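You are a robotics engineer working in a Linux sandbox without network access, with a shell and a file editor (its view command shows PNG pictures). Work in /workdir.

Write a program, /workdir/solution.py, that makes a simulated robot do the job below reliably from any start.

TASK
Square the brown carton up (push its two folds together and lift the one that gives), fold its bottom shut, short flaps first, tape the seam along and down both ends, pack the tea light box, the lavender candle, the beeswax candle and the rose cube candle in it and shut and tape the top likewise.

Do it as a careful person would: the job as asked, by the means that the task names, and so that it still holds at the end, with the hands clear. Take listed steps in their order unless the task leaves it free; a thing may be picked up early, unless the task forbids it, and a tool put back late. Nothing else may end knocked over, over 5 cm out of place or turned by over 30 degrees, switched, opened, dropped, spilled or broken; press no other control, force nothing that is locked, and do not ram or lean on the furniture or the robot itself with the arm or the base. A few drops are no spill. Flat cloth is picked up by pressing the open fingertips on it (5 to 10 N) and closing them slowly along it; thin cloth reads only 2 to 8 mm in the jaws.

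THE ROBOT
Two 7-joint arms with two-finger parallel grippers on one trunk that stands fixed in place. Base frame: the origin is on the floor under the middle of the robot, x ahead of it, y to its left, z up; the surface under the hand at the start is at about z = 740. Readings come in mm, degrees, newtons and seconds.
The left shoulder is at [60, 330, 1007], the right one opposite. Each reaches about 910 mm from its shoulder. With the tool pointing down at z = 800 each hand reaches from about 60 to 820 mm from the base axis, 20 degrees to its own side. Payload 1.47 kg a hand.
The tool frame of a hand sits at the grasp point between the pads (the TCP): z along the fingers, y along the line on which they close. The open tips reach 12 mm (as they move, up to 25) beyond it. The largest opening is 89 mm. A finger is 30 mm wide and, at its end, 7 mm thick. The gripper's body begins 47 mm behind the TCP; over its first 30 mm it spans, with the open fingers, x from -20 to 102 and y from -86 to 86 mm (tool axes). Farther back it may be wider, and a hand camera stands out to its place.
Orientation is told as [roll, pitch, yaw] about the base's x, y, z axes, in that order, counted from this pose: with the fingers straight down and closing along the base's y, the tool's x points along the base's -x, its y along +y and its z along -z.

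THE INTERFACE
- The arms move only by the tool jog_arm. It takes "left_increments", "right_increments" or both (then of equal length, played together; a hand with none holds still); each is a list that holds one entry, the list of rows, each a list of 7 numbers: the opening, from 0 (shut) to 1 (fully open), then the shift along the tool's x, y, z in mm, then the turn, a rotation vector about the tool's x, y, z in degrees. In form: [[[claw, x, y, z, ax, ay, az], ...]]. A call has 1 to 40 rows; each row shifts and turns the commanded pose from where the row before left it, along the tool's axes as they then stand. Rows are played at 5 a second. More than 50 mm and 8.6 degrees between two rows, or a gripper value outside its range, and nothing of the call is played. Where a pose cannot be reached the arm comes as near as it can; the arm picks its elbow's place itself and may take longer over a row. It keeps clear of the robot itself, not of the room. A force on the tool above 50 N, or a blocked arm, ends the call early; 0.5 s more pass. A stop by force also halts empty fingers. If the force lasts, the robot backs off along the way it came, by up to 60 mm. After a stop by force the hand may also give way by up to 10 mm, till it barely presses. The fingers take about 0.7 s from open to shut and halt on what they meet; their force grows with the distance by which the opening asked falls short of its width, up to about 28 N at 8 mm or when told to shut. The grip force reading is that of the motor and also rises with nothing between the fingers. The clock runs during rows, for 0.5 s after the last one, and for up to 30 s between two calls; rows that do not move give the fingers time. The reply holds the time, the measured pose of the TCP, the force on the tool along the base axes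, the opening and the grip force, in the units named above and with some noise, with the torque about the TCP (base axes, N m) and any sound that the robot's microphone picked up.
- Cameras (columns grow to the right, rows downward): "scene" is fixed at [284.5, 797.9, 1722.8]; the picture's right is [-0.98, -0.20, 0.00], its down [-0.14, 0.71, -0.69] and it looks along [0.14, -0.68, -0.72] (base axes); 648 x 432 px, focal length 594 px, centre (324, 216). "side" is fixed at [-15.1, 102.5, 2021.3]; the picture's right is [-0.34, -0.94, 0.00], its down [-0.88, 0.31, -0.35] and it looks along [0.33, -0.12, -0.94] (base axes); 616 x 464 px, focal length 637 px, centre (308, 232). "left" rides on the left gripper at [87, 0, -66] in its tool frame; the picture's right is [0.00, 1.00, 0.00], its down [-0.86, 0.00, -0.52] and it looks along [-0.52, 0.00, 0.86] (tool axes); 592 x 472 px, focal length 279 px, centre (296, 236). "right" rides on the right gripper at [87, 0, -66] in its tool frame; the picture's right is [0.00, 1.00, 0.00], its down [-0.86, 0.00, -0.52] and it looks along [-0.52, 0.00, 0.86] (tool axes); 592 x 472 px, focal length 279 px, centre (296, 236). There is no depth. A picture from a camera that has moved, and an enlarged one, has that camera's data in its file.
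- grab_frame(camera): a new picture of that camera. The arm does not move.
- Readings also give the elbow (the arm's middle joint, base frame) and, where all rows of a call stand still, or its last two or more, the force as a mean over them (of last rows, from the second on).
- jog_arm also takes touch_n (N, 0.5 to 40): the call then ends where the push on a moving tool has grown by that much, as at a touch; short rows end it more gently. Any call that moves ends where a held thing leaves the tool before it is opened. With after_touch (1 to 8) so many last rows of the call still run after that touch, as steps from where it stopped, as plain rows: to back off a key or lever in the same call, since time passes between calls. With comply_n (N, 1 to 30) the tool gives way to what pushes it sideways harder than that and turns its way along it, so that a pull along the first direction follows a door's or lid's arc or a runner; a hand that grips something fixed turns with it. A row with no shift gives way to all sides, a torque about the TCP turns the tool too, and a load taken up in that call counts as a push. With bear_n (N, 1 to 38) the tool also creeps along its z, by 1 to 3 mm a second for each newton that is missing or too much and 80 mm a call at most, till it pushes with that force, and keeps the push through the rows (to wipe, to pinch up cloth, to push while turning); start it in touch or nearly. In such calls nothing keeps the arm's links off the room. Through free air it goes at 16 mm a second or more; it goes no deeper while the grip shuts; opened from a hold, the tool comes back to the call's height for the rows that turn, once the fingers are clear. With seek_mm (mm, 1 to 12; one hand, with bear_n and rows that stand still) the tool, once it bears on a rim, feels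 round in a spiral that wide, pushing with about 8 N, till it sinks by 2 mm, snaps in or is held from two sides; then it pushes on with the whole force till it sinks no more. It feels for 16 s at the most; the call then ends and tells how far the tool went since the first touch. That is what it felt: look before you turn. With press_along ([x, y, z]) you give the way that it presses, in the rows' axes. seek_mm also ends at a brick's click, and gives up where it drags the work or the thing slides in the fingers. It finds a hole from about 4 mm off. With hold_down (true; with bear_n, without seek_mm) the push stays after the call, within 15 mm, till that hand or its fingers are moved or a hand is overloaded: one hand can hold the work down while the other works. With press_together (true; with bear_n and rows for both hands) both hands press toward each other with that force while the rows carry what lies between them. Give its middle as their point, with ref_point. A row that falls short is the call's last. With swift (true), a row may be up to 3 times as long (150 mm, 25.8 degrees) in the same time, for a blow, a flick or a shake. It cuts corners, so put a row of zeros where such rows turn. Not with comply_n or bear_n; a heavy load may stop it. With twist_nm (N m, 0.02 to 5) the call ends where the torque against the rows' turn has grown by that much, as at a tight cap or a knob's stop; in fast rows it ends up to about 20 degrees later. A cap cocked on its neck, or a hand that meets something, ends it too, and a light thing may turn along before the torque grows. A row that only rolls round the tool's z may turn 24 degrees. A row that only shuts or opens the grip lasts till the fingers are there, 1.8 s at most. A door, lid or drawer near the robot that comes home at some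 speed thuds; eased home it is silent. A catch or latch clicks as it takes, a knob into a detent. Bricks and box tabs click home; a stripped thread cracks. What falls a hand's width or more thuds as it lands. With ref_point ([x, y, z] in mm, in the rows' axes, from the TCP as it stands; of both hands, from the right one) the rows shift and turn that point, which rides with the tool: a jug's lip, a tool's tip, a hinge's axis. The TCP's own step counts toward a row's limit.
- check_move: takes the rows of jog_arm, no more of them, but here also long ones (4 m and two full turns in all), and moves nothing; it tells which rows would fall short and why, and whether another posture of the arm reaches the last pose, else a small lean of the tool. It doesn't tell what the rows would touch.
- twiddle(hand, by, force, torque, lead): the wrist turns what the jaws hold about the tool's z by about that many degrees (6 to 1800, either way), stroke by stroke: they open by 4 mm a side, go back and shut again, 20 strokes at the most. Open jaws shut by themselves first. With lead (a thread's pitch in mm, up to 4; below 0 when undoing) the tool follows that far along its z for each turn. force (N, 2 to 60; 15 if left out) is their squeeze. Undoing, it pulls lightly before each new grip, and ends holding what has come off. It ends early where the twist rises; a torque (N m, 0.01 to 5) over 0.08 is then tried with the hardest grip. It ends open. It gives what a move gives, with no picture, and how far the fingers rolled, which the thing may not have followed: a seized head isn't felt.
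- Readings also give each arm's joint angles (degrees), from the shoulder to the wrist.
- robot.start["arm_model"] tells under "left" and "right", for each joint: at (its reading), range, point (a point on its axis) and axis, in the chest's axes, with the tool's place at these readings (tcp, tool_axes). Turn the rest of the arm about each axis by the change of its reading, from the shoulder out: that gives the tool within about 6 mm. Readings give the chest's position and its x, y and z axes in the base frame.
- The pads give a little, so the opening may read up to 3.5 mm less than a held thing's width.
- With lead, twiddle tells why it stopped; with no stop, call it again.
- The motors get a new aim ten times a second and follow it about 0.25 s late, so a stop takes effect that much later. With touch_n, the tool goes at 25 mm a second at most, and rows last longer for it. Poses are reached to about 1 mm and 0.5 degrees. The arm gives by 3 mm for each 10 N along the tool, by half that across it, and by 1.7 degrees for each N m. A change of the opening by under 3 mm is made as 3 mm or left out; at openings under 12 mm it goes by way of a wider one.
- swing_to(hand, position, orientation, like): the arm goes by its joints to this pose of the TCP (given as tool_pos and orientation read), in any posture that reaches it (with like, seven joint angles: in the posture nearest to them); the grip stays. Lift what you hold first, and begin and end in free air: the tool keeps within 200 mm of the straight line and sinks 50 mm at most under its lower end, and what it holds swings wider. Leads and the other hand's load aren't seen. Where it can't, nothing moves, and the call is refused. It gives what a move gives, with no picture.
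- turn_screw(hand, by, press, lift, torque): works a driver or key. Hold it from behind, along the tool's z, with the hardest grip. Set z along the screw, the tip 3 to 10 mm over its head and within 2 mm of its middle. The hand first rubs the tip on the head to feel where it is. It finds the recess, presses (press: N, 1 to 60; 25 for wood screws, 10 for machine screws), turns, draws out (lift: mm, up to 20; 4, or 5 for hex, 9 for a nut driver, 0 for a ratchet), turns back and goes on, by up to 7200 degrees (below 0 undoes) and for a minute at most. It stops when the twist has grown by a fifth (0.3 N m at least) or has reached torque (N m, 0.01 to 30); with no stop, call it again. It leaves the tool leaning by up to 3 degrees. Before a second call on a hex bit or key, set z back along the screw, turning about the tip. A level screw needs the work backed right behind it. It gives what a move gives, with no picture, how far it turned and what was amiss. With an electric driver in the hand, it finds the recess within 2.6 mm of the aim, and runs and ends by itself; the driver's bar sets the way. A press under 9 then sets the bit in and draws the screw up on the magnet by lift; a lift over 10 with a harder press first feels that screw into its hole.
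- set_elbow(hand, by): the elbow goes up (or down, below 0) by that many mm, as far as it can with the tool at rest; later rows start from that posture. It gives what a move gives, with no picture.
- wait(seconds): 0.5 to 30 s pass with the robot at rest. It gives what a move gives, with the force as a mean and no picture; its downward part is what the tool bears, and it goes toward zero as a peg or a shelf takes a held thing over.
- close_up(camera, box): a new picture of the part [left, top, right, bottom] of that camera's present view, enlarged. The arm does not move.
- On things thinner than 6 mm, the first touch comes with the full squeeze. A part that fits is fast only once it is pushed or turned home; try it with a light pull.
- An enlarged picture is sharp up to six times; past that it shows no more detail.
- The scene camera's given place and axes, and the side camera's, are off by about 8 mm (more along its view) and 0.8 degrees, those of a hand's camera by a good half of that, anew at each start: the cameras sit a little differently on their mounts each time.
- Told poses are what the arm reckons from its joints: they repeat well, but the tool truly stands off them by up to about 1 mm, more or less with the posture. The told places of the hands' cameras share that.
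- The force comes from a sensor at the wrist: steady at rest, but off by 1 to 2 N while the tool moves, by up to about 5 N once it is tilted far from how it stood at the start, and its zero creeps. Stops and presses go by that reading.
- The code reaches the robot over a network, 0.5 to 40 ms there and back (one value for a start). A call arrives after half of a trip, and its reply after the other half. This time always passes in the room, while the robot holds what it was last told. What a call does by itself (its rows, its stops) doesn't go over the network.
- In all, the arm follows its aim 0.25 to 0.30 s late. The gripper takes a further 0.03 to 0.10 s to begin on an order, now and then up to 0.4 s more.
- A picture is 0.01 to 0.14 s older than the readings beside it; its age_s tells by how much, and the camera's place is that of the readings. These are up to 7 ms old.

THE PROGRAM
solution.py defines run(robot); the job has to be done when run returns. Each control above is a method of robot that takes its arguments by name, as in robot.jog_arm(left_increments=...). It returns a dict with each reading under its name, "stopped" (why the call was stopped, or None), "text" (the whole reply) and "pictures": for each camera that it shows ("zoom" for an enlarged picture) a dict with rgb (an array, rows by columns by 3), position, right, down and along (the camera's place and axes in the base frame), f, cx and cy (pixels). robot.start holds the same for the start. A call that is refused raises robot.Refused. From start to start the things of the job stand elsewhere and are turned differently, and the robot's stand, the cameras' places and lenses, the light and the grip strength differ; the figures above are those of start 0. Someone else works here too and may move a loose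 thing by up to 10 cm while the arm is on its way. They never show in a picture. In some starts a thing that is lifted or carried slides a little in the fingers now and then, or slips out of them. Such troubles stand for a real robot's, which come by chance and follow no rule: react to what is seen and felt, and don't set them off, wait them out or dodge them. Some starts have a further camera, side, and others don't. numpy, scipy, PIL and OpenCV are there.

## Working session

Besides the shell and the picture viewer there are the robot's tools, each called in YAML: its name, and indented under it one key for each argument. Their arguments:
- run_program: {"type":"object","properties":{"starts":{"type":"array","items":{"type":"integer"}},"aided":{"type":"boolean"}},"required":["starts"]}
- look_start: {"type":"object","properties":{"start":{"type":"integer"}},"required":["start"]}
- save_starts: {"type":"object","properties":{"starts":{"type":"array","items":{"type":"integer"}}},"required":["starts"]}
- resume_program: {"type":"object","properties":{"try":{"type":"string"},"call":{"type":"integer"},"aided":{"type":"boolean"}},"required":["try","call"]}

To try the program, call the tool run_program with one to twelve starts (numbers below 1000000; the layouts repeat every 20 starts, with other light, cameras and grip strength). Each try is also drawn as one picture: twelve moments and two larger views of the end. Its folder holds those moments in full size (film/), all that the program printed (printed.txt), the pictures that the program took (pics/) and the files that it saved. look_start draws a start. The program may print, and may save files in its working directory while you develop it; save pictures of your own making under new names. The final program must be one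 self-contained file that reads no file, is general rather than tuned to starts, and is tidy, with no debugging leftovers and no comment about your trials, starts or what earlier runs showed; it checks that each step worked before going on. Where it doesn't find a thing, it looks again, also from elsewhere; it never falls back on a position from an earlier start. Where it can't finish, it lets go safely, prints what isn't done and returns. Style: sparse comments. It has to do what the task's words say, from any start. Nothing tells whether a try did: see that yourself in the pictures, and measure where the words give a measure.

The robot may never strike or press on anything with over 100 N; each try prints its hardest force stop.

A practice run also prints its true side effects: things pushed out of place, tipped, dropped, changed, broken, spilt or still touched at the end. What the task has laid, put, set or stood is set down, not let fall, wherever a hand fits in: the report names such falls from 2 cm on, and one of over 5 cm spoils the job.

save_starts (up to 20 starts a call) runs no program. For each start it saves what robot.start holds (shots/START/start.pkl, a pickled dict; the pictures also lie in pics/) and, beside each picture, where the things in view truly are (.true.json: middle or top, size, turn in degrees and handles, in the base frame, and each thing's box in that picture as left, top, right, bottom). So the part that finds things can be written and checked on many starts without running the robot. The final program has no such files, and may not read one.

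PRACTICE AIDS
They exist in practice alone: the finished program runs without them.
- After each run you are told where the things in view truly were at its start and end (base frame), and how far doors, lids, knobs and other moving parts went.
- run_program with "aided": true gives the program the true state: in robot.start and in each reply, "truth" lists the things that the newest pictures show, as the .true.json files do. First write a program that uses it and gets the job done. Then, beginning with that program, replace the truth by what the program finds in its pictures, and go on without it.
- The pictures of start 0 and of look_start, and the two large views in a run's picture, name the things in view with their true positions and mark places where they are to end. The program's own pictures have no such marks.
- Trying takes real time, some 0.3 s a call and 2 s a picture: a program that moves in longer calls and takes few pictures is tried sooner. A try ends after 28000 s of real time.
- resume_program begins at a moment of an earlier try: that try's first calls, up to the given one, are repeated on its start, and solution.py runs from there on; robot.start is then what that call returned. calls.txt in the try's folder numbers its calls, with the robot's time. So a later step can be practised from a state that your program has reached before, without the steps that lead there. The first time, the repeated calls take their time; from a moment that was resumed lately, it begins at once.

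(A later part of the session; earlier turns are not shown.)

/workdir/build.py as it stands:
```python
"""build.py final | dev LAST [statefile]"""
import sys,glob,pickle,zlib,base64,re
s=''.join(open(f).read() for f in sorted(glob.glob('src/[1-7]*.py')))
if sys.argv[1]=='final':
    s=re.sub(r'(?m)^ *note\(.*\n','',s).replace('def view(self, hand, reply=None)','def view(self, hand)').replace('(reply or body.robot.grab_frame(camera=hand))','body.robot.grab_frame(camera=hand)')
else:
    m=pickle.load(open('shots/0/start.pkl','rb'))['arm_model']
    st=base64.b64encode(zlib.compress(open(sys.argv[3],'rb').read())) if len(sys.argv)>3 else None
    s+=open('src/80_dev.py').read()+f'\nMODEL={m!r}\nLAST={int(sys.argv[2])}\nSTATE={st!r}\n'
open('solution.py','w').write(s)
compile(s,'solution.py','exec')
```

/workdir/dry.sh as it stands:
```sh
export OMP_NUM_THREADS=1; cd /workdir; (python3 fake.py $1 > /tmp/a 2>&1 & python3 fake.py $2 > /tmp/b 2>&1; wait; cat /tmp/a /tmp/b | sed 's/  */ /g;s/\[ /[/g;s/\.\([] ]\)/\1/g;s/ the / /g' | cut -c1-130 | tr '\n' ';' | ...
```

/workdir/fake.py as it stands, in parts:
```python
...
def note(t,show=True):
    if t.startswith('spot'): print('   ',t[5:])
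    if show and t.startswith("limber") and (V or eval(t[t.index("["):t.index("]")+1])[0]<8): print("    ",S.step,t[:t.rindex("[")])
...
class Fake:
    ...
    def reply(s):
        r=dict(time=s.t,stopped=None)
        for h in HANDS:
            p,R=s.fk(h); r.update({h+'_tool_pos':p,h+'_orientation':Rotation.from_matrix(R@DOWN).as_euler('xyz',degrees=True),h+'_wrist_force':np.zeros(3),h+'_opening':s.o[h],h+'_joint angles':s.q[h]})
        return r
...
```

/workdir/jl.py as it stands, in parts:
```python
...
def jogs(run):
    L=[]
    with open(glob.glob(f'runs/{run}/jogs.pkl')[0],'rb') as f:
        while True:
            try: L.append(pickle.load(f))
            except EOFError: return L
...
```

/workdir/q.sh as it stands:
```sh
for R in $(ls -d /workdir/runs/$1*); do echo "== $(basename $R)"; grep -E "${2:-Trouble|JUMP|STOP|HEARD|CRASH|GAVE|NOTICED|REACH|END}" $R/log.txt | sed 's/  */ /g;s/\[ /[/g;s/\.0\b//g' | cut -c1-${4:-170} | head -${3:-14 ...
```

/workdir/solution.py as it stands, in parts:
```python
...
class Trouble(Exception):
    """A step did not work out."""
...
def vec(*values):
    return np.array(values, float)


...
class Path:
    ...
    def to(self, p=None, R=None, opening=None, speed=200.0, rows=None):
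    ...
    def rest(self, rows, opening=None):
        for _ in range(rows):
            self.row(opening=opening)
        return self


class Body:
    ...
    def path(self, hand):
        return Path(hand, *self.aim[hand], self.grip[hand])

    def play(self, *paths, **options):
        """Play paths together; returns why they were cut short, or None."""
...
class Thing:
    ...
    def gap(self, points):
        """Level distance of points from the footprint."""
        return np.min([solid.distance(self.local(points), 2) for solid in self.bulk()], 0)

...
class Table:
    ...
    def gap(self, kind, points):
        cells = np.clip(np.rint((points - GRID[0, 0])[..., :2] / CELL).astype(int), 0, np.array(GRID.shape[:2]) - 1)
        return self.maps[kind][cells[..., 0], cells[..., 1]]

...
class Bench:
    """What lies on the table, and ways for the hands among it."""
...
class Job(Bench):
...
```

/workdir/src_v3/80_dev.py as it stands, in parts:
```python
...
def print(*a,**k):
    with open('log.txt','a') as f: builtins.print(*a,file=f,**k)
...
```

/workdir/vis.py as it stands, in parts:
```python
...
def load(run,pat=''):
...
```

```bash
cd /workdir && cat > sj.py <<'EOF'
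import pickle,sys,glob,numpy as np
np.set_printoptions(precision=0,suppress=True,linewidth=220)
def show(run,a,b,h,n):
    with open(glob.glob(f'runs/{run}/jogs.pkl')[0],'rb') as f:
        while True:
            try: c,name,k,r,st=pickle.load(f)
            except EOFError: break
            if a<r['time']<b:
                g=[x for x in r.get('truth',[]) if n in x['name']]
                print(c,f"{r['time']:.1f}",name[:4],[s for s in st if s not in('push','drive','play')][-2:],np.array(r[h+'_tool_pos']),np.array(r[h+'_wrist_force']),r[h+'_opening'],r[h+'_gripper_force'],(np.array(g[0]['centre']),g[0]['yaw'],g[0]['tilt']) if g else '',(r['stopped'] or '')[15:60],r.get('heard') or '')
show(sys.argv[1],float(sys.argv[2]),float(sys.argv[3]),sys.argv[4],sys.argv[5])
EOF
head -8 runs/058_start65/log.txt | cut -c1-120; python3 sj.py 058_start65 45 76 left tea | sed 's/array//'; sed -n 70,120p fake.py
```

```text
  24 mount [-5.7  2.8  3.7  0.3  0.3  0.  -3.4 -1.8 -1.7 -0.4 -0.3 -0.1] 4325
  24 station [ 485. -125.] box [ 511.9 -255.7] -94
  37 #### 0 square the carton up (call 18, real 69)
  37 spot tea [487. -12.] -> [660.  50.] 0 345
  47 see tea 0.89 1 err [-0.8  0.1] -0.2
  64 touch True 13.2 [-0.2 -0.2  0.7]
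  66 touch True 13.3 [-0.2 -0.3  0.7]
  70 touch True 12.7 [-0.2 -0.7  0.6]
22 46.9 jog_ ['convey', 'grasp'] [485. -12. 871.] [-0. -0. -0.] 59.9 0.2 (([487., -12., 758.]), -153.0, 0)  
24 48.5 jog_ ['convey', 'grasp'] [484. -12. 820.] [ 0. -0.  0.] 59.9 0.0 (([487., -12., 758.]), -153.0, 0)  
25 49.6 wait ['grasp', 'touch_down'] [484. -12. 821.] [-0.  0.  0.] 59.9 0.0 (([487., -12., 758.]), -153.0, 0)  
26 52.1 jog_ ['grasp', 'touch_down'] [486. -12. 781.] [-0. -1.  0.] 59.9 0.0 (([487., -12., 758.]), -153.0, 0)  
27 53.9 jog_ ['convey', 'grasp'] [486. -12. 781.] [-0. -1.  0.] 41.4 10.1 (([487., -11., 758.]), -154.0, 0)  
28 55.9 jog_ ['convey', 'grasp'] [486. -12. 851.] [-0. -0. -1.] 41.1 13.0 (([487., -11., 815.]), -154.0, 0)  
29 58.5 jog_ ['shift_good', 'convey'] [659.  51. 871.] [-0. -1. -1.] 41.1 13.0 (([660.,  52., 835.]), -153.0, 1)  
30 59.8 jog_ ['shift_good', 'convey'] [659.  51. 815.] [-0. -0. -1.] 41.1 12.9 (([660.,  51., 779.]), -153.0, 1)  
31 60.9 wait ['convey', 'touch_down'] [659.  51. 816.] [-0. -0. -0.] 41.1 12.4 (([660.,  51., 780.]), -153.0, 1)  
32 62.7 jog_ ['convey', 'touch_down'] [660.  50. 794.] [-1. -0.  0.] 41.1 12.5 (([661.,  50., 758.]), -153.0, 0) 6 (left hand): the force on the tool changed  
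33 63.8 wait ['convey', 'touch_down'] [660.  50. 794.] [-1. -0.  0.] 41.1 12.6 (([661.,  51., 758.]), -153.0, 0)  
34 64.8 jog_ ['convey', 'touch_down'] [660.  50. 794.] [-0. -0.  0.] 41.1 12.8 (([661.,  51., 758.]), -153.0, 0) 2 (left hand): the force on the tool changed  
35 65.8 wait ['convey', 'touch_down'] [659.  50. 794.] [-1. -0.  0.] 41.1 13.3 (([660.,  51., 758.]), -153.0, 0)  
36 66.6 jog_ ['shift_good', 'convey'] [659.  50. 796.] [-0.  0. -1.] 41.1 12.2 (([660.,  51., 760.]), -153.0, 0)  
37 67.6 wait ['convey', 'touch_down'] [659.  50. 796.] [-0.  0. -0.] 41.1 13.0 (([660.,  51., 760.]), -153.0, 0)  
38 68.8 jog_ ['convey', 'touch_down'] [660.  50. 793.] [-0.  0. -0.] 41.1 13.0 (([661.,  50., 758.]), -153.0, 0) 3 (left hand): the force on the tool changed  
39 69.9 wait ['convey', 'touch_down'] [660.  50. 793.] [-0. -0.  0.] 41.1 13.0 (([661.,  51., 758.]), -153.0, 0)  
40 71.0 jog_ ['convey', 'touch_down'] [661.  50. 794.] [-1.  0.  0.] 41.1 12.3 (([662.,  50., 758.]), -153.0, 0) 3 (left hand): the force on the tool changed  
41 72.1 wait ['convey', 'touch_down'] [660.  50. 794.] [-0. -0.  0.] 41.1 12.7 (([661.,  51., 758.]), -153.0, 0)  
42 72.8 jog_ ['convey', 'release'] [660.  49. 793.] [-0. -0. -0.] 41.1 12.5 (([661.,  50., 758.]), -153.0, 0)  
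43 75.8 jog_ ['convey', 'release'] [660.  49. 849.] [-1. -0. -0.] 50.7 0.1 (([661.,  50., 758.]), -153.0, 0)  
    def feel_table(s,h): return 0
    def bear(s,*a): pass
    def check_gun(s): pass
    def grasp(s,hand,thing,pose,width,sq): s.target=thing; s.body.robot.w=hand,width; super().grasp(hand,thing,pose,width,sq)
    def release(s,*a): super().release(*a); s.body.robot.w=None
    def lay(s,toward,force,*marks):
        for m in marks: s.roll(m)
        return vec(*marks[-1])
    def handle(s,goal):
        f=s.body.force; s.body.force=lambda h: -SIDE[h]*s.box.u*9 if sys._getframe(1).f_code.co_name=='squeeze' else f(h)
        try: super().handle(goal)
        finally: s.body.force=f
def measure_shear(*a): pass
def measure_flaps(box,v,which,*a): return [box.upper_flaps()[k] for k in which]
def bare_seam(*a): return 0
def displaced(*a): return 0
def fit(*a): return 1
Eyes.view=lambda *a:None
def terms(c,q):
    p,R,P,A=c.forward(q[None]); J=np.concatenate([np.cross(A,p[:,None]-P)/300,A],2)[0]; P=P[0]
    t=np.r_[q-c.low,c.high-q,(np.linalg.norm(P[5]-P[1])-222)/2,(P[3,2]-P[1,2]+30)/4,(P[5,2]-TABLE-100)/2,200*np.sqrt(np.linalg.eigvalsh(J.T@J)[0]+1e-4)-20]
    return ([f'J{i}lo' for i in range(1,8)]+[f'J{i}hi' for i in range(1,8)]+['near','elbow','wrist','sing'])[t.argmin()],int(t.min())
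_ease=Body.ease
def ease(s,path):
    pl,Q=_ease(s,path)
    if V and pl<8:
        c=s.chain[path.hand]; q=Q[:1]; w=(99,)
        for i,(p,R,_) in enumerate(path.rows):
            q2,x=c.solve(p,R,q,3); x=min(x[0],60-2*np.abs(q2-q).max()); q=q2
            if x<w[0]: w=(int(x),i,len(path.rows),p,R[:,2]*10,q[0],terms(c,q[0]))
        print('      worst',*w)
    return pl,Q
Body.ease=ease
def dry(n):
    maps,T=pickle.load(open(f'lay/{n%20}.pkl','rb'))
    r=S.r=Fake(n); j=r.j=Dry(r); j.T=T; L=T.get('carton leaflet',dict(yaw=0,centre=(3000,0,0))); A=turn(Z,L['yaw'])
    r.leaf=Solid(vec(*L['centre'])-A[:,1]*28,(420,6,297),A@turn(X,-27))
    def init(s,views,things): s.maps=maps
    Table.__init__=init; print('==',n); t0=time.time()
    for name,step in [('begin',lambda:0)]+j.steps():
        S.step=name; S.m={}; j.target=j.taken=None
        try:
            if j.table is None: j.take_stock()
            j.make_room()
            try: step()
            except OutOfReach: step()
        except Trouble as e: print('    TROUBLE',name,e); break
        if name=='begin': print('    station',j.station.p[:2],'box',j.box.p[:2],j.box.yaw,*((j.bed.p-j.box.p,j.bed.yaw) if j.bed.apart(j.box) else ()))
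        bad={k:int(v) for k,v in S.m.items() if V or v<dict(arms=25,leaf=10,thing=3).get(k,3)}
        if bad: print(f'  {r.t:4.0f} {name}: {bad}',*[S.w['arms']]*(V and 'tape' in name),*[S.w.get('thing',[0])[0]]*bool(V and S.m.get('thing',9)<3))
    print(f'  done {r.t:.0f}s cpu {time.time()-t0:.0f}')
```

```bash
cd /workdir && sed -i "s/h+'_opening':s.o\[h\],/h+'_opening':s.o[h],h+'_gripper_force':20,/" fake.py && sh dry.sh "13 16" "3 7" | cut -c1-200; echo; cat > fault.py <<'EOF'

_touch=Bench.touch_down
FAULTS={'tea':45,'beeswax':80}
def _faulty(s,hand,force,*points,beyond=0.0):
    if hand in s.held and s.taken.name in FAULTS and not s.box.gap(points[-1]):
        b=s.body; h=FAULTS.pop(s.taken.name); w=s.held[hand]
        b.play(b.path(hand).to(vec(*points[0][:2],points[-1][2]+h),speed=60).rest(1))
        b.play(b.path(hand).rest(5,w+9)); b.play(b.path(hand).rest(5,w-4)); note('FAULT drop')
    return _touch(s,hand,force,*points,beyond=beyond)
Bench.touch_down=_faulty
_put=Job.put_gun; N=[0]
def _put2(s,place):
    N[0]+=1
    if N[0]==1: raise Trouble('FAULT aloft')
    return _put(s,place)
Job.put_gun=_put2
EOF
grep "#### 7" runs/058_start64/log.txt runs/058_start76/log.txt; python3 build.py dev 99 runs/058_start64/state7.pkl && cat fault.py >> solution.py
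```

```text
== 13; gun [355 -303] -> [420 -340] 0 37; station [465 -95] box [401 -52] -74.0; done 1006s cpu 16;
== 16; station [505 -95] box [632 -191] -52.0 [-40 0 0] -68.0; tea [499 59] -> [510 140] 0 41; beeswax [715 -6] -> [490 120] 0 150; done 1005s cpu 18;
== 3; gun [353 -408] -> [400 -430] 0 26; tea [454 71] -> [450 130] 0 45; rose [561 22] -> [360 70] 0 103; station [465 -125] box [407 -184] -125.0 [40 60 0] -117.0; square carton up limber right [6] 0
== 7; station [485 -125] box [514 -183] -94.0; pack tea limber left [6] 0 18 ; beeswax [763 72] -> [510 110] 0 128; done 946s cpu 17;

runs/058_start64/log.txt: 630 #### 7 pack the tea (call 311, real 594)
runs/058_start76/log.txt: 637 #### 7 pack the tea (call 318, real 618)
```

resume_program:
  try: "058_start64"
  call: 311
  aided: true

```text
start 64: the program ran to its end; ended at 1101 s after 252 calls; force stops 0; side effects: oc beeswax was dropped, not set down; tea light box was let fall 4 cm into its place; beeswax candle was let fall 8 cm into its place; picture: runs/059_start64/film.png
truly, at the start (base frame, mm): brown carton middle [482.0, -59.0, 742.0], turned -95.0 degrees; tea light box middle [532.0, 170.0, 758.0], turned 4.0 degrees; brown carton inside top [437.0, -55.0, 808.0], turned -95.0 degrees; lavender candle middle [429.0, 107.0, 760.0], turned -58.0 degrees; beeswax candle middle [690.0, 51.0, 757.0], turned 45.0 degrees; rose cube candle middle [627.0, 178.0, 758.0], turned -107.0 degrees; brown carton back wall middle [471.0, -188.0, 750.0], turned to 178.0 degrees (shut 90.0, open 0.0); brown carton back bottom flap middle [387.0, -181.0, 750.0], turned to 0.0 degrees (shut 90.0, open 0.0); brown carton left wall middle [484.0, -29.0, 748.0], turned to 2.0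 degrees (shut 90.0, open 0.0); brown carton front bottom flap middle [398.0, -52.0, 742.0], turned to 0.0 degrees (shut 90.0, open 0.0); brown carton left bottom flap middle [404.0, -22.0, 748.0], turned to 0.0 degrees (shut 90.0, open 0.0); brown carton right wall middle [469.0, -218.0, 744.0], turned to 2.0 degrees (shut 90.0, open 0.0); brown carton right bottom flap middle [389.0, -212.0, 744.0], turned to -0.0 degrees (shut 90.0, open 0.0); brown carton back top flap middle [555.0, -195.0, 750.0], turned to 0.0 degrees (shut 90.0, open 0.0); brown carton front top flap middle [565.0, -66.0, 742.0], turned to 0.0 degrees (shut 90.0, open 0.0); brown carton left top flap middle [564.0, -35.0, 748.0], turned to 0.0 degrees (shut 90.0, open 0.0)
truly, at the end (base frame, mm): brown carton middle [549.0, -100.0, 792.0], turned -70.0 degrees; tea light box middle [472.0, -66.0, 765.0], turned 21.0 degrees; brown carton inside top [486.0, -123.0, 748.0], turned -70.0 degrees; lavender candle middle [518.0, -120.0, 765.0], turned -44.0 degrees; beeswax candle middle [452.0, -136.0, 761.0], turned 67.0 degrees; rose cube candle middle [503.0, -186.0, 765.0], turned -70.0 degrees; brown carton right top flap middle [508.0, -184.0, 839.0], turned to 90.3 degrees (shut 90.0, open 0.0); brown carton right wall middle [520.0, -215.0, 792.0], turned to 88.9 degrees (shut 90.0, open 0.0); brown carton back top flap middle [455.0, -137.0, 843.0], turned to 90.3 degrees (shut 90.0, open 0.0); red tape gun middle [560.0, -382.0, 769.0], turned -6.0 degrees; brown carton front top flap middle [518.0, -112.0, 843.0], turned to 90.4 degrees (shut 90.0, open 0.0); brown carton back wall middle [424.0, -149.0, 792.0], turned to 91.1 degrees (shut 90.0, open 0.0); brown carton left top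 flap middle [465.0, -65.0, 839.0], turned to 90.4 degrees (shut 90.0, open 0.0); yellow wax sponge middle [460.0, -511.0, 747.0], turned 0.0 degrees; brown carton back bottom flap middle [455.0, -137.0, 742.0], turned to 90.0 degrees (shut 90.0, open 0.0); brown carton front bottom flap middle [518.0, -112.0, 742.0], turned to 90.0 degrees (shut 90.0, open 0.0)
truly, parts that move: brown carton back wall turns from 90 (shut) to 0 (open) degrees: 178 at the start, 46.2 to 178 on the way, 91.1 at the end; brown carton back bottom flap turns from 90 (shut) to 0 (open) degrees: 0 at the start, 0 to 90.4 on the way, 90 at the end; brown carton left wall turns from 90 (shut) to 0 (open) degrees: 2 at the start, 2 to 133.8 on the way, 88.9 at the end; brown carton front bottom flap turns from 90 (shut) to 0 (open) degrees: 0 at the start, 0 to 90.4 on the way, 90 at the end; brown carton left bottom flap turns from 90 (shut) to 0 (open) degrees: 0 at the start, 0 to 149.6 on the way, 89.6 at the end; brown carton right wall turns from 90 (shut) to 0 (open) degrees: 2 at the start, 2 to 133.8 on the way, 88.9 at the end; brown carton right bottom flap turns from 90 (shut) to 0 (open) degrees: -0 at the start, -0 to 147.9 on the way, 89.6 at the end; brown carton back top flap turns from 90 (shut) to 0 (open) degrees: 0 at the start, -132.2 to 90.4 on the way, 90.3 at the end
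```

```bash
cd /workdir && sh q.sh 059 "Trouble|FAULT|####|packed|STOP|touch|found|END|gun down" 50 130
```

```text
== 059_start64
 631 #### 7 pack the tea (call 312, real 632)
 665 FAULT drop
Trouble: the tea has slipped out of the fingers
 672 packed tea [-58.4 5.3 0. ] err [-0.8 -0.2] 0.2
 674 #### 8 pack the lavender (call 336, real 671)
 707 touch True 3.1 [0.2 0. 1.2]
 709 touch True 3.1 [0. 0.4 1.3]
 715 packed lavender [6. 30.5 0. ] err [-0.9 2. ] 0 tilt 4
 716 #### 9 pack the beeswax (call 360, real 715)
 748 FAULT drop
Trouble: the beeswax has slipped out of the fingers
 757 packed beeswax [2.8 -33.7 0. ] err [-1.3 0.8] 0
 758 #### 10 pack the rose (call 384, real 753)
 799 packed rose [63.9 -7.3 0. ] err [-1.4 -0.4] 1.2
 801 #### 11 fold the top's short flaps (call 406, real 791)
 848 #### 12 fold the top's long flaps (call 423, real 846)
 897 #### 13 tape the top (call 441, real 903)
 977 STOP jog_arm stopped in row 6 (left hand): the held thing left the tool; the commanded pose is now the measured one
Trouble: FAULT aloft
1061 touch True 5.1 [-0.1 -0.3 2. ]
1088 found carton [73.5] err [0.2 0.7] 0.5
1088 found gun [83.] err [-1.2 -2.8] -0.2
1096 #### 14 put the tape gun back (call 561, real 1188)
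1101 END C[549, -100, 792] y-70 t90 Bt=90 Ft=90 Lt=90 Rt=90 real 1192 cpu 16
```

```bash
cd /workdir && python3 build.py final && wc solution.py && grep -nE "note\(|truth|open\(|pickle|D\.|error\(|state\(" solution.py; python3 -m pyflakes solution.py 2>&1 | head; awk 'length>130' solution.py | wc -l; grep -n "#" solution.py | cut -c1-150; python3 - <<'EOF'
import ast,re,collections
s=open('/workdir/solution.py').read(); t=ast.parse(s)
words=collections.Counter(re.findall(r'[A-Za-z_]\w*',s))
for n in ast.walk(t):
    if isinstance(n,(ast.FunctionDef,ast.ClassDef)) and words[n.name]<2: print('unused def',n.name)
    if isinstance(n,ast.FunctionDef):
        st={x.id for x in ast.walk(n) if isinstance(x,ast.Name) and isinstance(x.ctx,ast.Store)}|{a.arg for a in n.args.args}
        ld={x.id for x in ast.walk(n) if isinstance(x,ast.Name) and isinstance(x.ctx,ast.Load)}
        if st-ld-{'_','self'}: print(n.name,st-ld)
for n in t.body:
    if isinstance(n,ast.Assign):
        for x in ast.walk(n.targets[0]):
            if isinstance(x,ast.Name) and words[x.id]<2: print('unused const',x.id)
import builtins
defs={x.id for x in ast.walk(t) if isinstance(x,ast.Name) and isinstance(x.ctx,ast.Store)}|{x.name for x in ast.walk(t) if isinstance(x,(ast.FunctionDef,ast.ClassDef,ast.ExceptHandler))}|{x.arg for x in ast.walk(t) if isinstance(x,ast.arg)}|{(a.asname or a.name) for x in ast.walk(t) if isinstance(x,(ast.Import,ast.ImportFrom)) for a in x.names}
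print('undefined',{x.id for x in ast.walk(t) if isinstance(x,ast.Name)}-defs-set(dir(builtins)))
EOF
```

```text
 1870 10598 88528 solution.py
855:        cells = np.clip(np.rint((points - GRID[0, 0])[..., :2] / CELL).astype(int), 0, np.array(GRID.shape[:2]) - 1)
python3.13: No module named pyflakes
3
37:# ---------------------------------------------------------------- geometry
169:# ---------------------------------------------------------------- motion
361:# ---------------------------------------------------------------- things
529:# ---------------------------------------------------------------- seeing
531:# Redness, yellowness and lightness from log RGB. Light thrown back by the wood leaves the first unchanged.
533:# Ranges of redness and yellowness, counted from the table's.
886:# ---------------------------------------------------------------- moving about the table
889:# Viewpoints of both hands: x, distance from the middle of the work, heading of the camera's side, tilt.
1063:    # ------------------------------------------------------------ looking
1147:    # ------------------------------------------------------------ finding room
1231:# ---------------------------------------------------------------- the job
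1233:# Heights of the left and right fingertips at the two folds, counted from the creases, in the order that they are tried.
1235:# Place in the carton (along, across) and the hand's roll and tilt there.
1237:# Marks of the roller: along the seam, above the top, and the gun's lean.
1295:    # ------------------------------------------------------------ squaring
1433:    # ------------------------------------------------------------ handling the box with both hands
1491:    # ------------------------------------------------------------ flaps
1597:    # ------------------------------------------------------------ the tape gun
1756:    # ------------------------------------------------------------ the goods
unused def run
undefined set()
```

run_program:
  starts: [1010,1011,1012,1013,1014,1015,1016,1017,1018,1019]

```text
start 1010: the program ran to its end; ended at 1111 s after 555 calls; force stops 0; side effects: none; picture: runs/060_start1010/film.png
truly, at the start (base frame, mm): brown carton middle [540.0, -111.0, 742.0], turned -95.0 degrees; tea light box middle [368.0, 90.0, 758.0], turned -88.0 degrees; brown carton inside top [496.0, -107.0, 808.0], turned -95.0 degrees; lavender candle middle [272.0, 102.0, 760.0], turned -145.0 degrees; beeswax candle middle [553.0, 54.0, 757.0], turned -166.0 degrees; rose cube candle middle [663.0, 43.0, 758.0], turned -107.0 degrees; brown carton back bottom flap middle [446.0, -233.0, 750.0], turned to 0.0 degrees (shut 90.0, open 0.0); brown carton right bottom flap middle [447.0, -264.0, 744.0], turned to -0.0 degrees (shut 90.0, open 0.0); brown carton back wall middle [529.0, -240.0, 750.0], turned to 178.0 degrees (shut 90.0, open 0.0); brown carton right wall middle [527.0, -270.0, 744.0], turned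 to 2.0 degrees (shut 90.0, open 0.0); brown carton front bottom flap middle [457.0, -104.0, 742.0], turned to 0.0 degrees (shut 90.0, open 0.0); brown carton left bottom flap middle [463.0, -74.0, 748.0], turned to 0.0 degrees (shut 90.0, open 0.0); brown carton left wall middle [543.0, -81.0, 748.0], turned to 2.0 degrees (shut 90.0, open 0.0); brown carton back top flap middle [613.0, -247.0, 750.0], turned to 0.0 degrees (shut 90.0, open 0.0); red tape gun middle [480.0, -438.0, 769.0], turned 0.0 degrees; brown carton right top flap middle [607.0, -277.0, 744.0], turned to -0.0 degrees (shut 90.0, open 0.0)
truly, at the end (base frame, mm): brown carton middle [528.0, -104.0, 792.0], turned -70.0 degrees; tea light box middle [451.0, -60.0, 765.0], turned 20.0 degrees; brown carton inside top [466.0, -126.0, 748.0], turned -70.0 degrees; lavender candle middle [496.0, -119.0, 765.0], turned -158.0 degrees; beeswax candle middle [433.0, -136.0, 761.0], turned -144.0 degrees; rose cube candle middle [483.0, -187.0, 765.0], turned -70.0 degrees; brown carton right top flap middle [487.0, -187.0, 839.0], turned to 91.0 degrees (shut 90.0, open 0.0); brown carton right wall middle [498.0, -218.0, 792.0], turned to 89.3 degrees (shut 90.0, open 0.0); brown carton back top flap middle [434.0, -139.0, 843.0], turned to 90.4 degrees (shut 90.0, open 0.0); red tape gun middle [480.0, -437.0, 769.0], turned -1.0 degrees; brown carton front top flap middle [497.0, -115.0, 843.0], turned to 90.4 degrees (shut 90.0, open 0.0); brown carton back wall middle [403.0, -150.0, 792.0], turned to 90.7 degrees (shut 90.0, open 0.0); brown carton left top flap middle [445.0, -67.0, 838.0], turned to 91.3 degrees (shut 90.0, open 0.0); brown carton back bottom flap middle [434.0, -139.0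, 742.0], turned to 90.0 degrees (shut 90.0, open 0.0); brown carton front bottom flap middle [497.0, -115.0, 742.0], turned to 90.0 degrees (shut 90.0, open 0.0); brown wax sponge middle [518.0, -561.0, 747.0], turned 0.0 degrees
truly, parts that move: brown carton back bottom flap turns from 90 (shut) to 0 (open) degrees: 0 at the start, 0 to 90.5 on the way, 90 at the end; brown carton right bottom flap turns from 90 (shut) to 0 (open) degrees: -0 at the start, -0 to 149.1 on the way, 89.7 at the end; brown carton back wall turns from 90 (shut) to 0 (open) degrees: 178 at the start, 46.1 to 178 on the way, 90.7 at the end; brown carton right wall turns from 90 (shut) to 0 (open) degrees: 2 at the start, 2 to 133.9 on the way, 89.3 at the end; brown carton front bottom flap turns from 90 (shut) to 0 (open) degrees: 0 at the start, 0 to 90.5 on the way, 90 at the end; brown carton left bottom flap turns from 90 (shut) to 0 (open) degrees: 0 at the start, 0 to 150.7 on the way, 89.7 at the end; brown carton left wall turns from 90 (shut) to 0 (open) degrees: 2 at the start, 2 to 133.9 on the way, 89.3 at the end; brown carton back top flap turns from 90 (shut) to 0 (open) degrees: 0 at the start, -131.3 to 90.5 on the way, 90.4 at the end
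The carton is packed and taped.

start 1011: the program ran to its end; ended at 1243 s after 638 calls; force stops 0; side effects: none; picture: runs/060_start1011/film.png
truly, at the start (base frame, mm): brown carton middle [498.0, -168.0, 742.0], turned -88.0 degrees; tea light box middle [550.0, 0.0, 758.0], turned 176.0 degrees; brown carton inside top [454.0, -169.0, 808.0], turned -88.0 degrees; lavender candle middle [381.0, 56.0, 760.0], turned 5.0 degrees; beeswax candle middle [626.0, 99.0, 757.0], turned 131.0 degrees; rose cube candle middle [492.0, 81.0, 758.0], turned -103.0 degrees; brown carton back wall middle [502.0, -298.0, 750.0], turned to 178.0 degrees (shut 90.0, open 0.0); brown carton right wall middle [503.0, -328.0, 744.0], turned to 2.0 degrees (shut 90.0, open 0.0); brown carton back bottom flap middle [418.0, -300.0, 750.0], turned to 0.0 degrees (shut 90.0, open 0.0); brown carton back top flap middle [586.0, -295.0, 750.0], turned to 0.0 degrees (shut 90.0, open 0.0); brown carton right top flap middle [582.0, -325.0, 744.0], turned to -0.0 degrees (shut 90.0, open 0.0); red tape gun middle [525.0, -478.0, 769.0], turned -7.0 degrees; brown carton front bottom flap middle [415.0, -170.0, 742.0], turned to 0.0 degrees (shut 90.0, open 0.0); brown carton left wall middle [498.0, -138.0, 748.0], turned to 2.0 degrees (shut 90.0, open 0.0); brown carton front top flap middle [582.0, -165.0, 742.0], turned to 0.0 degrees (shut 90.0, open 0.0); brown carton left bottom flap middle [418.0, -140.0, 748.0], turned to 0.0 degrees (shut 90.0, open 0.0)
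truly, at the end (base frame, mm): brown carton middle [548.0, -113.0, 792.0], turned -70.0 degrees; tea light box middle [471.0, -72.0, 765.0], turned -160.0 degrees; brown carton inside top [486.0, -135.0, 748.0], turned -70.0 degrees; lavender candle middle [517.0, -132.0, 765.0], turned 25.0 degrees; beeswax candle middle [454.0, -145.0, 761.0], turned 155.0 degrees; rose cube candle middle [502.0, -199.0, 765.0], turned -71.0 degrees; brown carton right top flap middle [507.0, -197.0, 839.0], turned to 90.3 degrees (shut 90.0, open 0.0); brown carton back top flap middle [455.0, -149.0, 843.0], turned to 90.4 degrees (shut 90.0, open 0.0); brown carton right wall middle [519.0, -228.0, 792.0], turned to 88.8 degrees (shut 90.0, open 0.0); brown carton front top flap middle [517.0, -124.0, 843.0], turned to 90.4 degrees (shut 90.0, open 0.0); brown carton back wall middle [424.0, -161.0, 792.0], turned to 91.2 degrees (shut 90.0, open 0.0); red tape gun middle [523.0, -479.0, 769.0], turned -6.0 degrees; brown carton left top flap middle [465.0, -77.0, 839.0], turned to 90.4 degrees (shut 90.0, open 0.0); brown carton back bottom flap middle [455.0, -149.0, 742.0], turned to 90.0 degrees (shut 90.0, open 0.0); brown carton front bottom flap middle [517.0, -124.0, 742.0], turned to 90.0 degrees (shut 90.0, open 0.0); brown carton left wall middle [453.0, -46.0, 792.0], turned to 88.8 degrees (shut 90.0, open 0.0)
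truly, parts that move: brown carton back wall turns from 90 (shut) to 0 (open) degrees: 178 at the start, 47.4 to 178 on the way, 91.2 at the end; brown carton right wall turns from 90 (shut) to 0 (open) degrees: 2 at the start, 2 to 132.6 on the way, 88.8 at the end; brown carton back bottom flap turns from 90 (shut) to 0 (open) degrees: 0 at the start, 0 to 90.4 on the way, 90 at the end; brown carton back top flap turns from 90 (shut) to 0 (open) degrees: 0 at the start, -133 to 90.4 on the way, 90.4 at the end; brown carton right top flap turns from 90 (shut) to 0 (open) degrees: -0 at the start, -1.2 to 146.6 on the way, 90.3 at the end; brown carton front bottom flap turns from 90 (shut) to 0 (open) degrees: 0 at the start, 0 to 90.4 on the way, 90 at the end; brown carton left wall turns from 90 (shut) to 0 (open) degrees: 2 at the start, 2 to 132.6 on the way, 88.8 at the end; brown carton front top flap turns from 90 (shut) to 0 (open) degrees: 0 at the start, -123.9 to 90.4 on the way, 90.4 at the end
Trouble: the beeswax has slipped out of the fingers
Trouble: the gun has slipped out of the fingers
The carton is packed and taped.

start 1012: the program ran to its end; ended at 1171 s after 592 calls; force stops 0; side effects: none; picture: runs/060_start1012/film.png
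truly, at the start (base frame, mm): brown carton middle [423.0, -54.0, 742.0], turned -72.0 degrees; tea light box middle [394.0, 127.0, 758.0], turned -94.0 degrees; brown carton inside top [380.0, -68.0, 808.0], turned -72.0 degrees; lavender candle middle [264.0, 124.0, 760.0], turned -158.0 degrees; beeswax candle middle [597.0, 126.0, 757.0], turned -44.0 degrees; rose cube candle middle [610.0, -4.0, 758.0], turned 154.0 degrees; brown carton back bottom flap middle [384.0, -204.0, 750.0], turned to 0.0 degrees (shut 90.0, open 0.0); brown carton back wall middle [463.0, -177.0, 750.0], turned to 178.0 degrees (shut 90.0, open 0.0); brown carton back top flap middle [543.0, -151.0, 750.0], turned to 0.0 degrees (shut 90.0, open 0.0); brown carton front bottom flap middle [343.0, -80.0, 742.0], turned to 0.0 degrees (shut 90.0, open 0.0); brown carton left bottom flap middle [337.0, -51.0, 748.0], turned to 0.0 degrees (shut 90.0, open 0.0); brown carton left wall middle [413.0, -25.0, 748.0], turned to 2.0 degrees (shut 90.0, open 0.0); red tape gun middle [511.0, -390.0, 769.0], turned -2.0 degrees; brown carton front top flap middle [502.0, -28.0, 742.0], turned to 0.0 degrees (shut 90.0, open 0.0); brown carton left top flap middle [489.0, 0.0, 748.0], turned to 0.0 degrees (shut 90.0, open 0.0); carton leaflet middle [805.0, -239.0, 873.0], turned -84.0 degrees
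truly, at the end (base frame, mm): brown carton middle [549.0, -104.0, 792.0], turned -70.0 degrees; tea light box middle [518.0, -190.0, 765.0], turned -160.0 degrees; brown carton inside top [486.0, -126.0, 748.0], turned -70.0 degrees; lavender candle middle [515.0, -117.0, 763.0], turned 160.0 degrees; beeswax candle middle [458.0, -143.0, 761.0], turned -27.0 degrees; rose cube candle middle [460.0, -71.0, 765.0], turned -160.0 degrees; brown carton right top flap middle [507.0, -187.0, 839.0], turned to 90.8 degrees (shut 90.0, open 0.0); brown carton right wall middle [518.0, -218.0, 792.0], turned to 89.1 degrees (shut 90.0, open 0.0); brown carton back top flap middle [455.0, -139.0, 843.0], turned to 90.4 degrees (shut 90.0, open 0.0); red tape gun middle [513.0, -391.0, 769.0], turned -3.0 degrees; brown carton front top flap middle [517.0, -115.0, 843.0], turned to 90.4 degrees (shut 90.0, open 0.0); brown carton back wall middle [423.0, -150.0, 792.0], turned to 90.9 degrees (shut 90.0, open 0.0); brown carton left top flap middle [465.0, -67.0, 839.0], turned to 91.0 degrees (shut 90.0, open 0.0); brown carton back bottom flap middle [455.0, -139.0, 742.0], turned to 90.0 degrees (shut 90.0, open 0.0); brown carton front bottom flap middle [517.0, -115.0, 742.0], turned to 90.0 degrees (shut 90.0, open 0.0); brown wax sponge middle [518.0, -561.0, 747.0], turned 0.0 degrees
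truly, parts that move: brown carton back bottom flap turns from 90 (shut) to 0 (open) degrees: 0 at the start, 0 to 90.4 on the way, 90 at the end; brown carton back wall turns from 90 (shut) to 0 (open) degrees: 178 at the start, 45.1 to 178 on the way, 90.9 at the end; brown carton back top flap turns from 90 (shut) to 0 (open) degrees: 0 at the start, -131.4 to 90.5 on the way, 90.4 at the end; brown carton front bottom flap turns from 90 (shut) to 0 (open) degrees: 0 at the start, 0 to 90.4 on the way, 90 at the end; brown carton left bottom flap turns from 90 (shut) to 0 (open) degrees: 0 at the start, 0 to 149.6 on the way, 89.7 at the end; brown carton left wall turns from 90 (shut) to 0 (open) degrees: 2 at the start, 2 to 134.9 on the way, 89.1 at the end; brown carton front top flap turns from 90 (shut) to 0 (open) degrees: 0 at the start, -122.3 to 90.5 on the way, 90.4 at the end; brown carton left top flap turns from 90 (shut) to 0 (open) degrees: 0 at the start, -0.5 to 146.5 on the way, 91 at the end
Trouble: the carton is not where it was
Trouble: the tea has slipped out of the fingers
The carton is packed and taped.

start 1013: the program ran to its end; ended at 1085 s after 550 calls; force stops 0; side effects: none; picture: runs/060_start1013/film.png
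truly, at the start (base frame, mm): brown carton middle [383.0, 10.0, 742.0], turned -74.0 degrees; tea light box middle [468.0, 184.0, 758.0], turned -130.0 degrees; brown carton inside top [340.0, -2.0, 808.0], turned -74.0 degrees; lavender candle middle [334.0, 212.0, 760.0], turned 129.0 degrees; beeswax candle middle [642.0, 255.0, 757.0], turned -75.0 degrees; rose cube candle middle [586.0, 145.0, 758.0], turned 69.0 degrees; brown carton back top flap middle [499.0, -93.0, 750.0], turned to 0.0 degrees (shut 90.0, open 0.0); brown carton right top flap middle [503.0, -123.0, 744.0], turned to -0.0 degrees (shut 90.0, open 0.0); brown carton back wall middle [418.0, -115.0, 750.0], turned to 178.0 degrees (shut 90.0, open 0.0); brown carton right wall middle [426.0, -145.0, 744.0], turned to 2.0 degrees (shut 90.0, open 0.0); brown carton front top flap middle [463.0, 32.0, 742.0], turned to 0.0 degrees (shut 90.0, open 0.0); brown carton left top flap middle [451.0, 60.0, 748.0], turned to 0.0 degrees (shut 90.0, open 0.0); brown carton left wall middle [375.0, 39.0, 748.0], turned to 2.0 degrees (shut 90.0, open 0.0); brown carton back bottom flap middle [337.0, -138.0, 750.0], turned to 0.0 degrees (shut 90.0, open 0.0); brown carton right bottom flap middle [349.0, -166.0, 744.0], turned to -0.0 degrees (shut 90.0, open 0.0); brown carton front bottom flap middle [302.0, -13.0, 742.0], turned to 0.0 degrees (shut 90.0, open 0.0)
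truly, at the end (base frame, mm): brown carton middle [527.0, -73.0, 792.0], turned -71.0 degrees; tea light box middle [451.0, -32.0, 765.0], turned -160.0 degrees; brown carton inside top [464.0, -95.0, 748.0], turned -71.0 degrees; lavender candle middle [497.0, -91.0, 765.0], turned 87.0 degrees; beeswax candle middle [432.0, -107.0, 761.0], turned -53.0 degrees; rose cube candle middle [479.0, -159.0, 765.0], turned 109.0 degrees; brown carton right top flap middle [485.0, -157.0, 838.0], turned to 91.2 degrees (shut 90.0, open 0.0); red tape gun middle [451.0, -302.0, 769.0], turned -9.0 degrees; brown carton right wall middle [497.0, -188.0, 792.0], turned to 88.7 degrees (shut 90.0, open 0.0); brown carton back top flap middle [433.0, -109.0, 843.0], turned to 90.4 degrees (shut 90.0, open 0.0); brown carton front top flap middle [496.0, -84.0, 843.0], turned to 90.4 degrees (shut 90.0, open 0.0); brown wax sponge middle [518.0, -461.0, 747.0], turned 0.0 degrees; brown carton back wall middle [402.0, -120.0, 792.0], turned to 91.3 degrees (shut 90.0, open 0.0); yellow wax sponge middle [360.0, -461.0, 747.0], turned 0.0 degrees; brown carton left top flap middle [444.0, -36.0, 838.0], turned to 91.4 degrees (shut 90.0, open 0.0); brown carton back bottom flap middle [433.0, -109.0, 742.0], turned to 90.0 degrees (shut 90.0, open 0.0)
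truly, parts that move: brown carton back top flap turns from 90 (shut) to 0 (open) degrees: 0 at the start, -132 to 90.5 on the way, 90.4 at the end; brown carton right top flap turns from 90 (shut) to 0 (open) degrees: -0 at the start, -0.8 to 146.5 on the way, 91.2 at the end; brown carton back wall turns from 90 (shut) to 0 (open) degrees: 178 at the start, 46.5 to 178 on the way, 91.3 at the end; brown carton right wall turns from 90 (shut) to 0 (open) degrees: 2 at the start, 2 to 133.5 on the way, 88.7 at the end; brown carton front top flap turns from 90 (shut) to 0 (open) degrees: 0 at the start, -121.1 to 90.5 on the way, 90.4 at the end; brown carton left top flap turns from 90 (shut) to 0 (open) degrees: 0 at the start, 0 to 146.7 on the way, 91.4 at the end; brown carton left wall turns from 90 (shut) to 0 (open) degrees: 2 at the start, 2 to 133.5 on the way, 88.7 at the end; brown carton back bottom flap turns from 90 (shut) to 0 (open) degrees: 0 at the start, 0 to 90.4 on the way, 90 at the end
The carton is packed and taped.

start 1014: the program ran to its end; ended at 1128 s after 577 calls; force stops 0; side effects: none; picture: runs/060_start1014/film.png
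truly, at the start (base frame, mm): brown carton middle [373.0, -116.0, 742.0], turned -88.0 degrees; tea light box middle [550.0, -125.0, 758.0], turned 152.0 degrees; brown carton inside top [328.0, -117.0, 808.0], turned -88.0 degrees; lavender candle middle [325.0, 79.0, 760.0], turned 134.0 degrees; beeswax candle middle [483.0, 58.0, 757.0], turned -147.0 degrees; rose cube candle middle [550.0, -20.0, 758.0], turned 177.0 degrees; brown carton back wall middle [378.0, -245.0, 750.0], turned to 178.0 degrees (shut 90.0, open 0.0); brown carton back top flap middle [462.0, -242.0, 750.0], turned to 0.0 degrees (shut 90.0, open 0.0); brown carton back bottom flap middle [294.0, -249.0, 750.0], turned to 0.0 degrees (shut 90.0, open 0.0); brown carton front top flap middle [456.0, -112.0, 742.0], turned to 0.0 degrees (shut 90.0, open 0.0); brown carton left wall middle [371.0, -86.0, 748.0], turned to 2.0 degrees (shut 90.0, open 0.0); brown carton left top flap middle [451.0, -82.0, 748.0], turned to 0.0 degrees (shut 90.0, open 0.0); brown carton front bottom flap middle [289.0, -119.0, 742.0], turned to 0.0 degrees (shut 90.0, open 0.0); brown carton left bottom flap middle [292.0, -89.0, 748.0], turned to 0.0 degrees (shut 90.0, open 0.0); red tape gun middle [426.0, -456.0, 769.0], turned 0.0 degrees; carton leaflet middle [742.0, -231.0, 873.0], turned -81.0 degrees
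truly, at the end (base frame, mm): brown carton middle [531.0, -151.0, 792.0], turned -70.0 degrees; tea light box middle [500.0, -238.0, 765.0], turned -160.0 degrees; brown carton inside top [468.0, -174.0, 748.0], turned -70.0 degrees; lavender candle middle [496.0, -162.0, 763.0], turned 154.0 degrees; beeswax candle middle [440.0, -193.0, 761.0], turned -129.0 degrees; rose cube candle middle [441.0, -120.0, 765.0], turned -159.0 degrees; brown carton right top flap middle [490.0, -235.0, 839.0], turned to 90.5 degrees (shut 90.0, open 0.0); brown carton back top flap middle [437.0, -188.0, 843.0], turned to 90.4 degrees (shut 90.0, open 0.0); brown carton right wall middle [502.0, -266.0, 792.0], turned to 88.9 degrees (shut 90.0, open 0.0); brown carton front top flap middle [500.0, -163.0, 843.0], turned to 90.4 degrees (shut 90.0, open 0.0); brown carton back wall middle [406.0, -200.0, 792.0], turned to 91.1 degrees (shut 90.0, open 0.0); brown carton left top flap middle [447.0, -116.0, 839.0], turned to 90.7 degrees (shut 90.0, open 0.0); red tape gun middle [427.0, -458.0, 769.0], turned 0.0 degrees; brown carton back bottom flap middle [437.0, -188.0, 742.0], turned to 90.0 degrees (shut 90.0, open 0.0); brown carton front bottom flap middle [500.0, -163.0, 742.0], turned to 90.0 degrees (shut 90.0, open 0.0); brown carton left wall middle [435.0, -85.0, 792.0], turned to 88.9 degrees (shut 90.0, open 0.0)
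truly, parts that move: brown carton back wall turns from 90 (shut) to 0 (open) degrees: 178 at the start, 46.1 to 178 on the way, 91.1 at the end; brown carton back top flap turns from 90 (shut) to 0 (open) degrees: 0 at the start, -131.2 to 90.5 on the way, 90.4 at the end; brown carton back bottom flap turns from 90 (shut) to 0 (open) degrees: 0 at the start, 0 to 90.4 on the way, 90 at the end; brown carton front top flap turns from 90 (shut) to 0 (open) degrees: 0 at the start, -122.4 to 90.4 on the way, 90.4 at the end; brown carton left wall turns from 90 (shut) to 0 (open) degrees: 2 at the start, 2 to 133.9 on the way, 88.9 at the end; brown carton left top flap turns from 90 (shut) to 0 (open) degrees: 0 at the start, -0.9 to 146.5 on the way, 90.7 at the end; brown carton front bottom flap turns from 90 (shut) to 0 (open) degrees: 0 at the start, 0 to 90.4 on the way, 90 at the end; brown carton left bottom flap turns from 90 (shut) to 0 (open) degrees: 0 at the start, 0 to 148.8 on the way, 89.6 at the end
The carton is packed and taped.

start 1015: the program ran to its end; ended at 1192 s after 609 calls; force stops 0; side effects: none; picture: runs/060_start1015/film.png
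truly, at the start (base frame, mm): brown carton middle [433.0, -178.0, 742.0], turned -85.0 degrees; tea light box middle [425.0, 33.0, 758.0], turned 12.0 degrees; brown carton inside top [388.0, -182.0, 808.0], turned -85.0 degrees; lavender candle middle [314.0, 24.0, 760.0], turned 158.0 degrees; beeswax candle middle [532.0, 42.0, 757.0], turned -71.0 degrees; rose cube candle middle [598.0, -143.0, 758.0], turned -50.0 degrees; brown carton back wall middle [444.0, -307.0, 750.0], turned to 178.0 degrees (shut 90.0, open 0.0); brown carton back bottom flap middle [360.0, -315.0, 750.0], turned to 0.0 degrees (shut 90.0, open 0.0); brown carton left wall middle [430.0, -148.0, 748.0], turned to 2.0 degrees (shut 90.0, open 0.0); brown carton left bottom flap middle [350.0, -155.0, 748.0], turned to 0.0 degrees (shut 90.0, open 0.0); brown carton front bottom flap middle [349.0, -185.0, 742.0], turned to 0.0 degrees (shut 90.0, open 0.0); brown carton right wall middle [446.0, -338.0, 744.0], turned to 2.0 degrees (shut 90.0, open 0.0); brown carton right bottom flap middle [367.0, -344.0, 744.0], turned to -0.0 degrees (shut 90.0, open 0.0); brown carton back top flap middle [527.0, -300.0, 750.0], turned to 0.0 degrees (shut 90.0, open 0.0); brown carton left top flap middle [510.0, -141.0, 748.0], turned to 0.0 degrees (shut 90.0, open 0.0); brown carton front top flap middle [516.0, -171.0, 742.0], turned to 0.0 degrees (shut 90.0, open 0.0)
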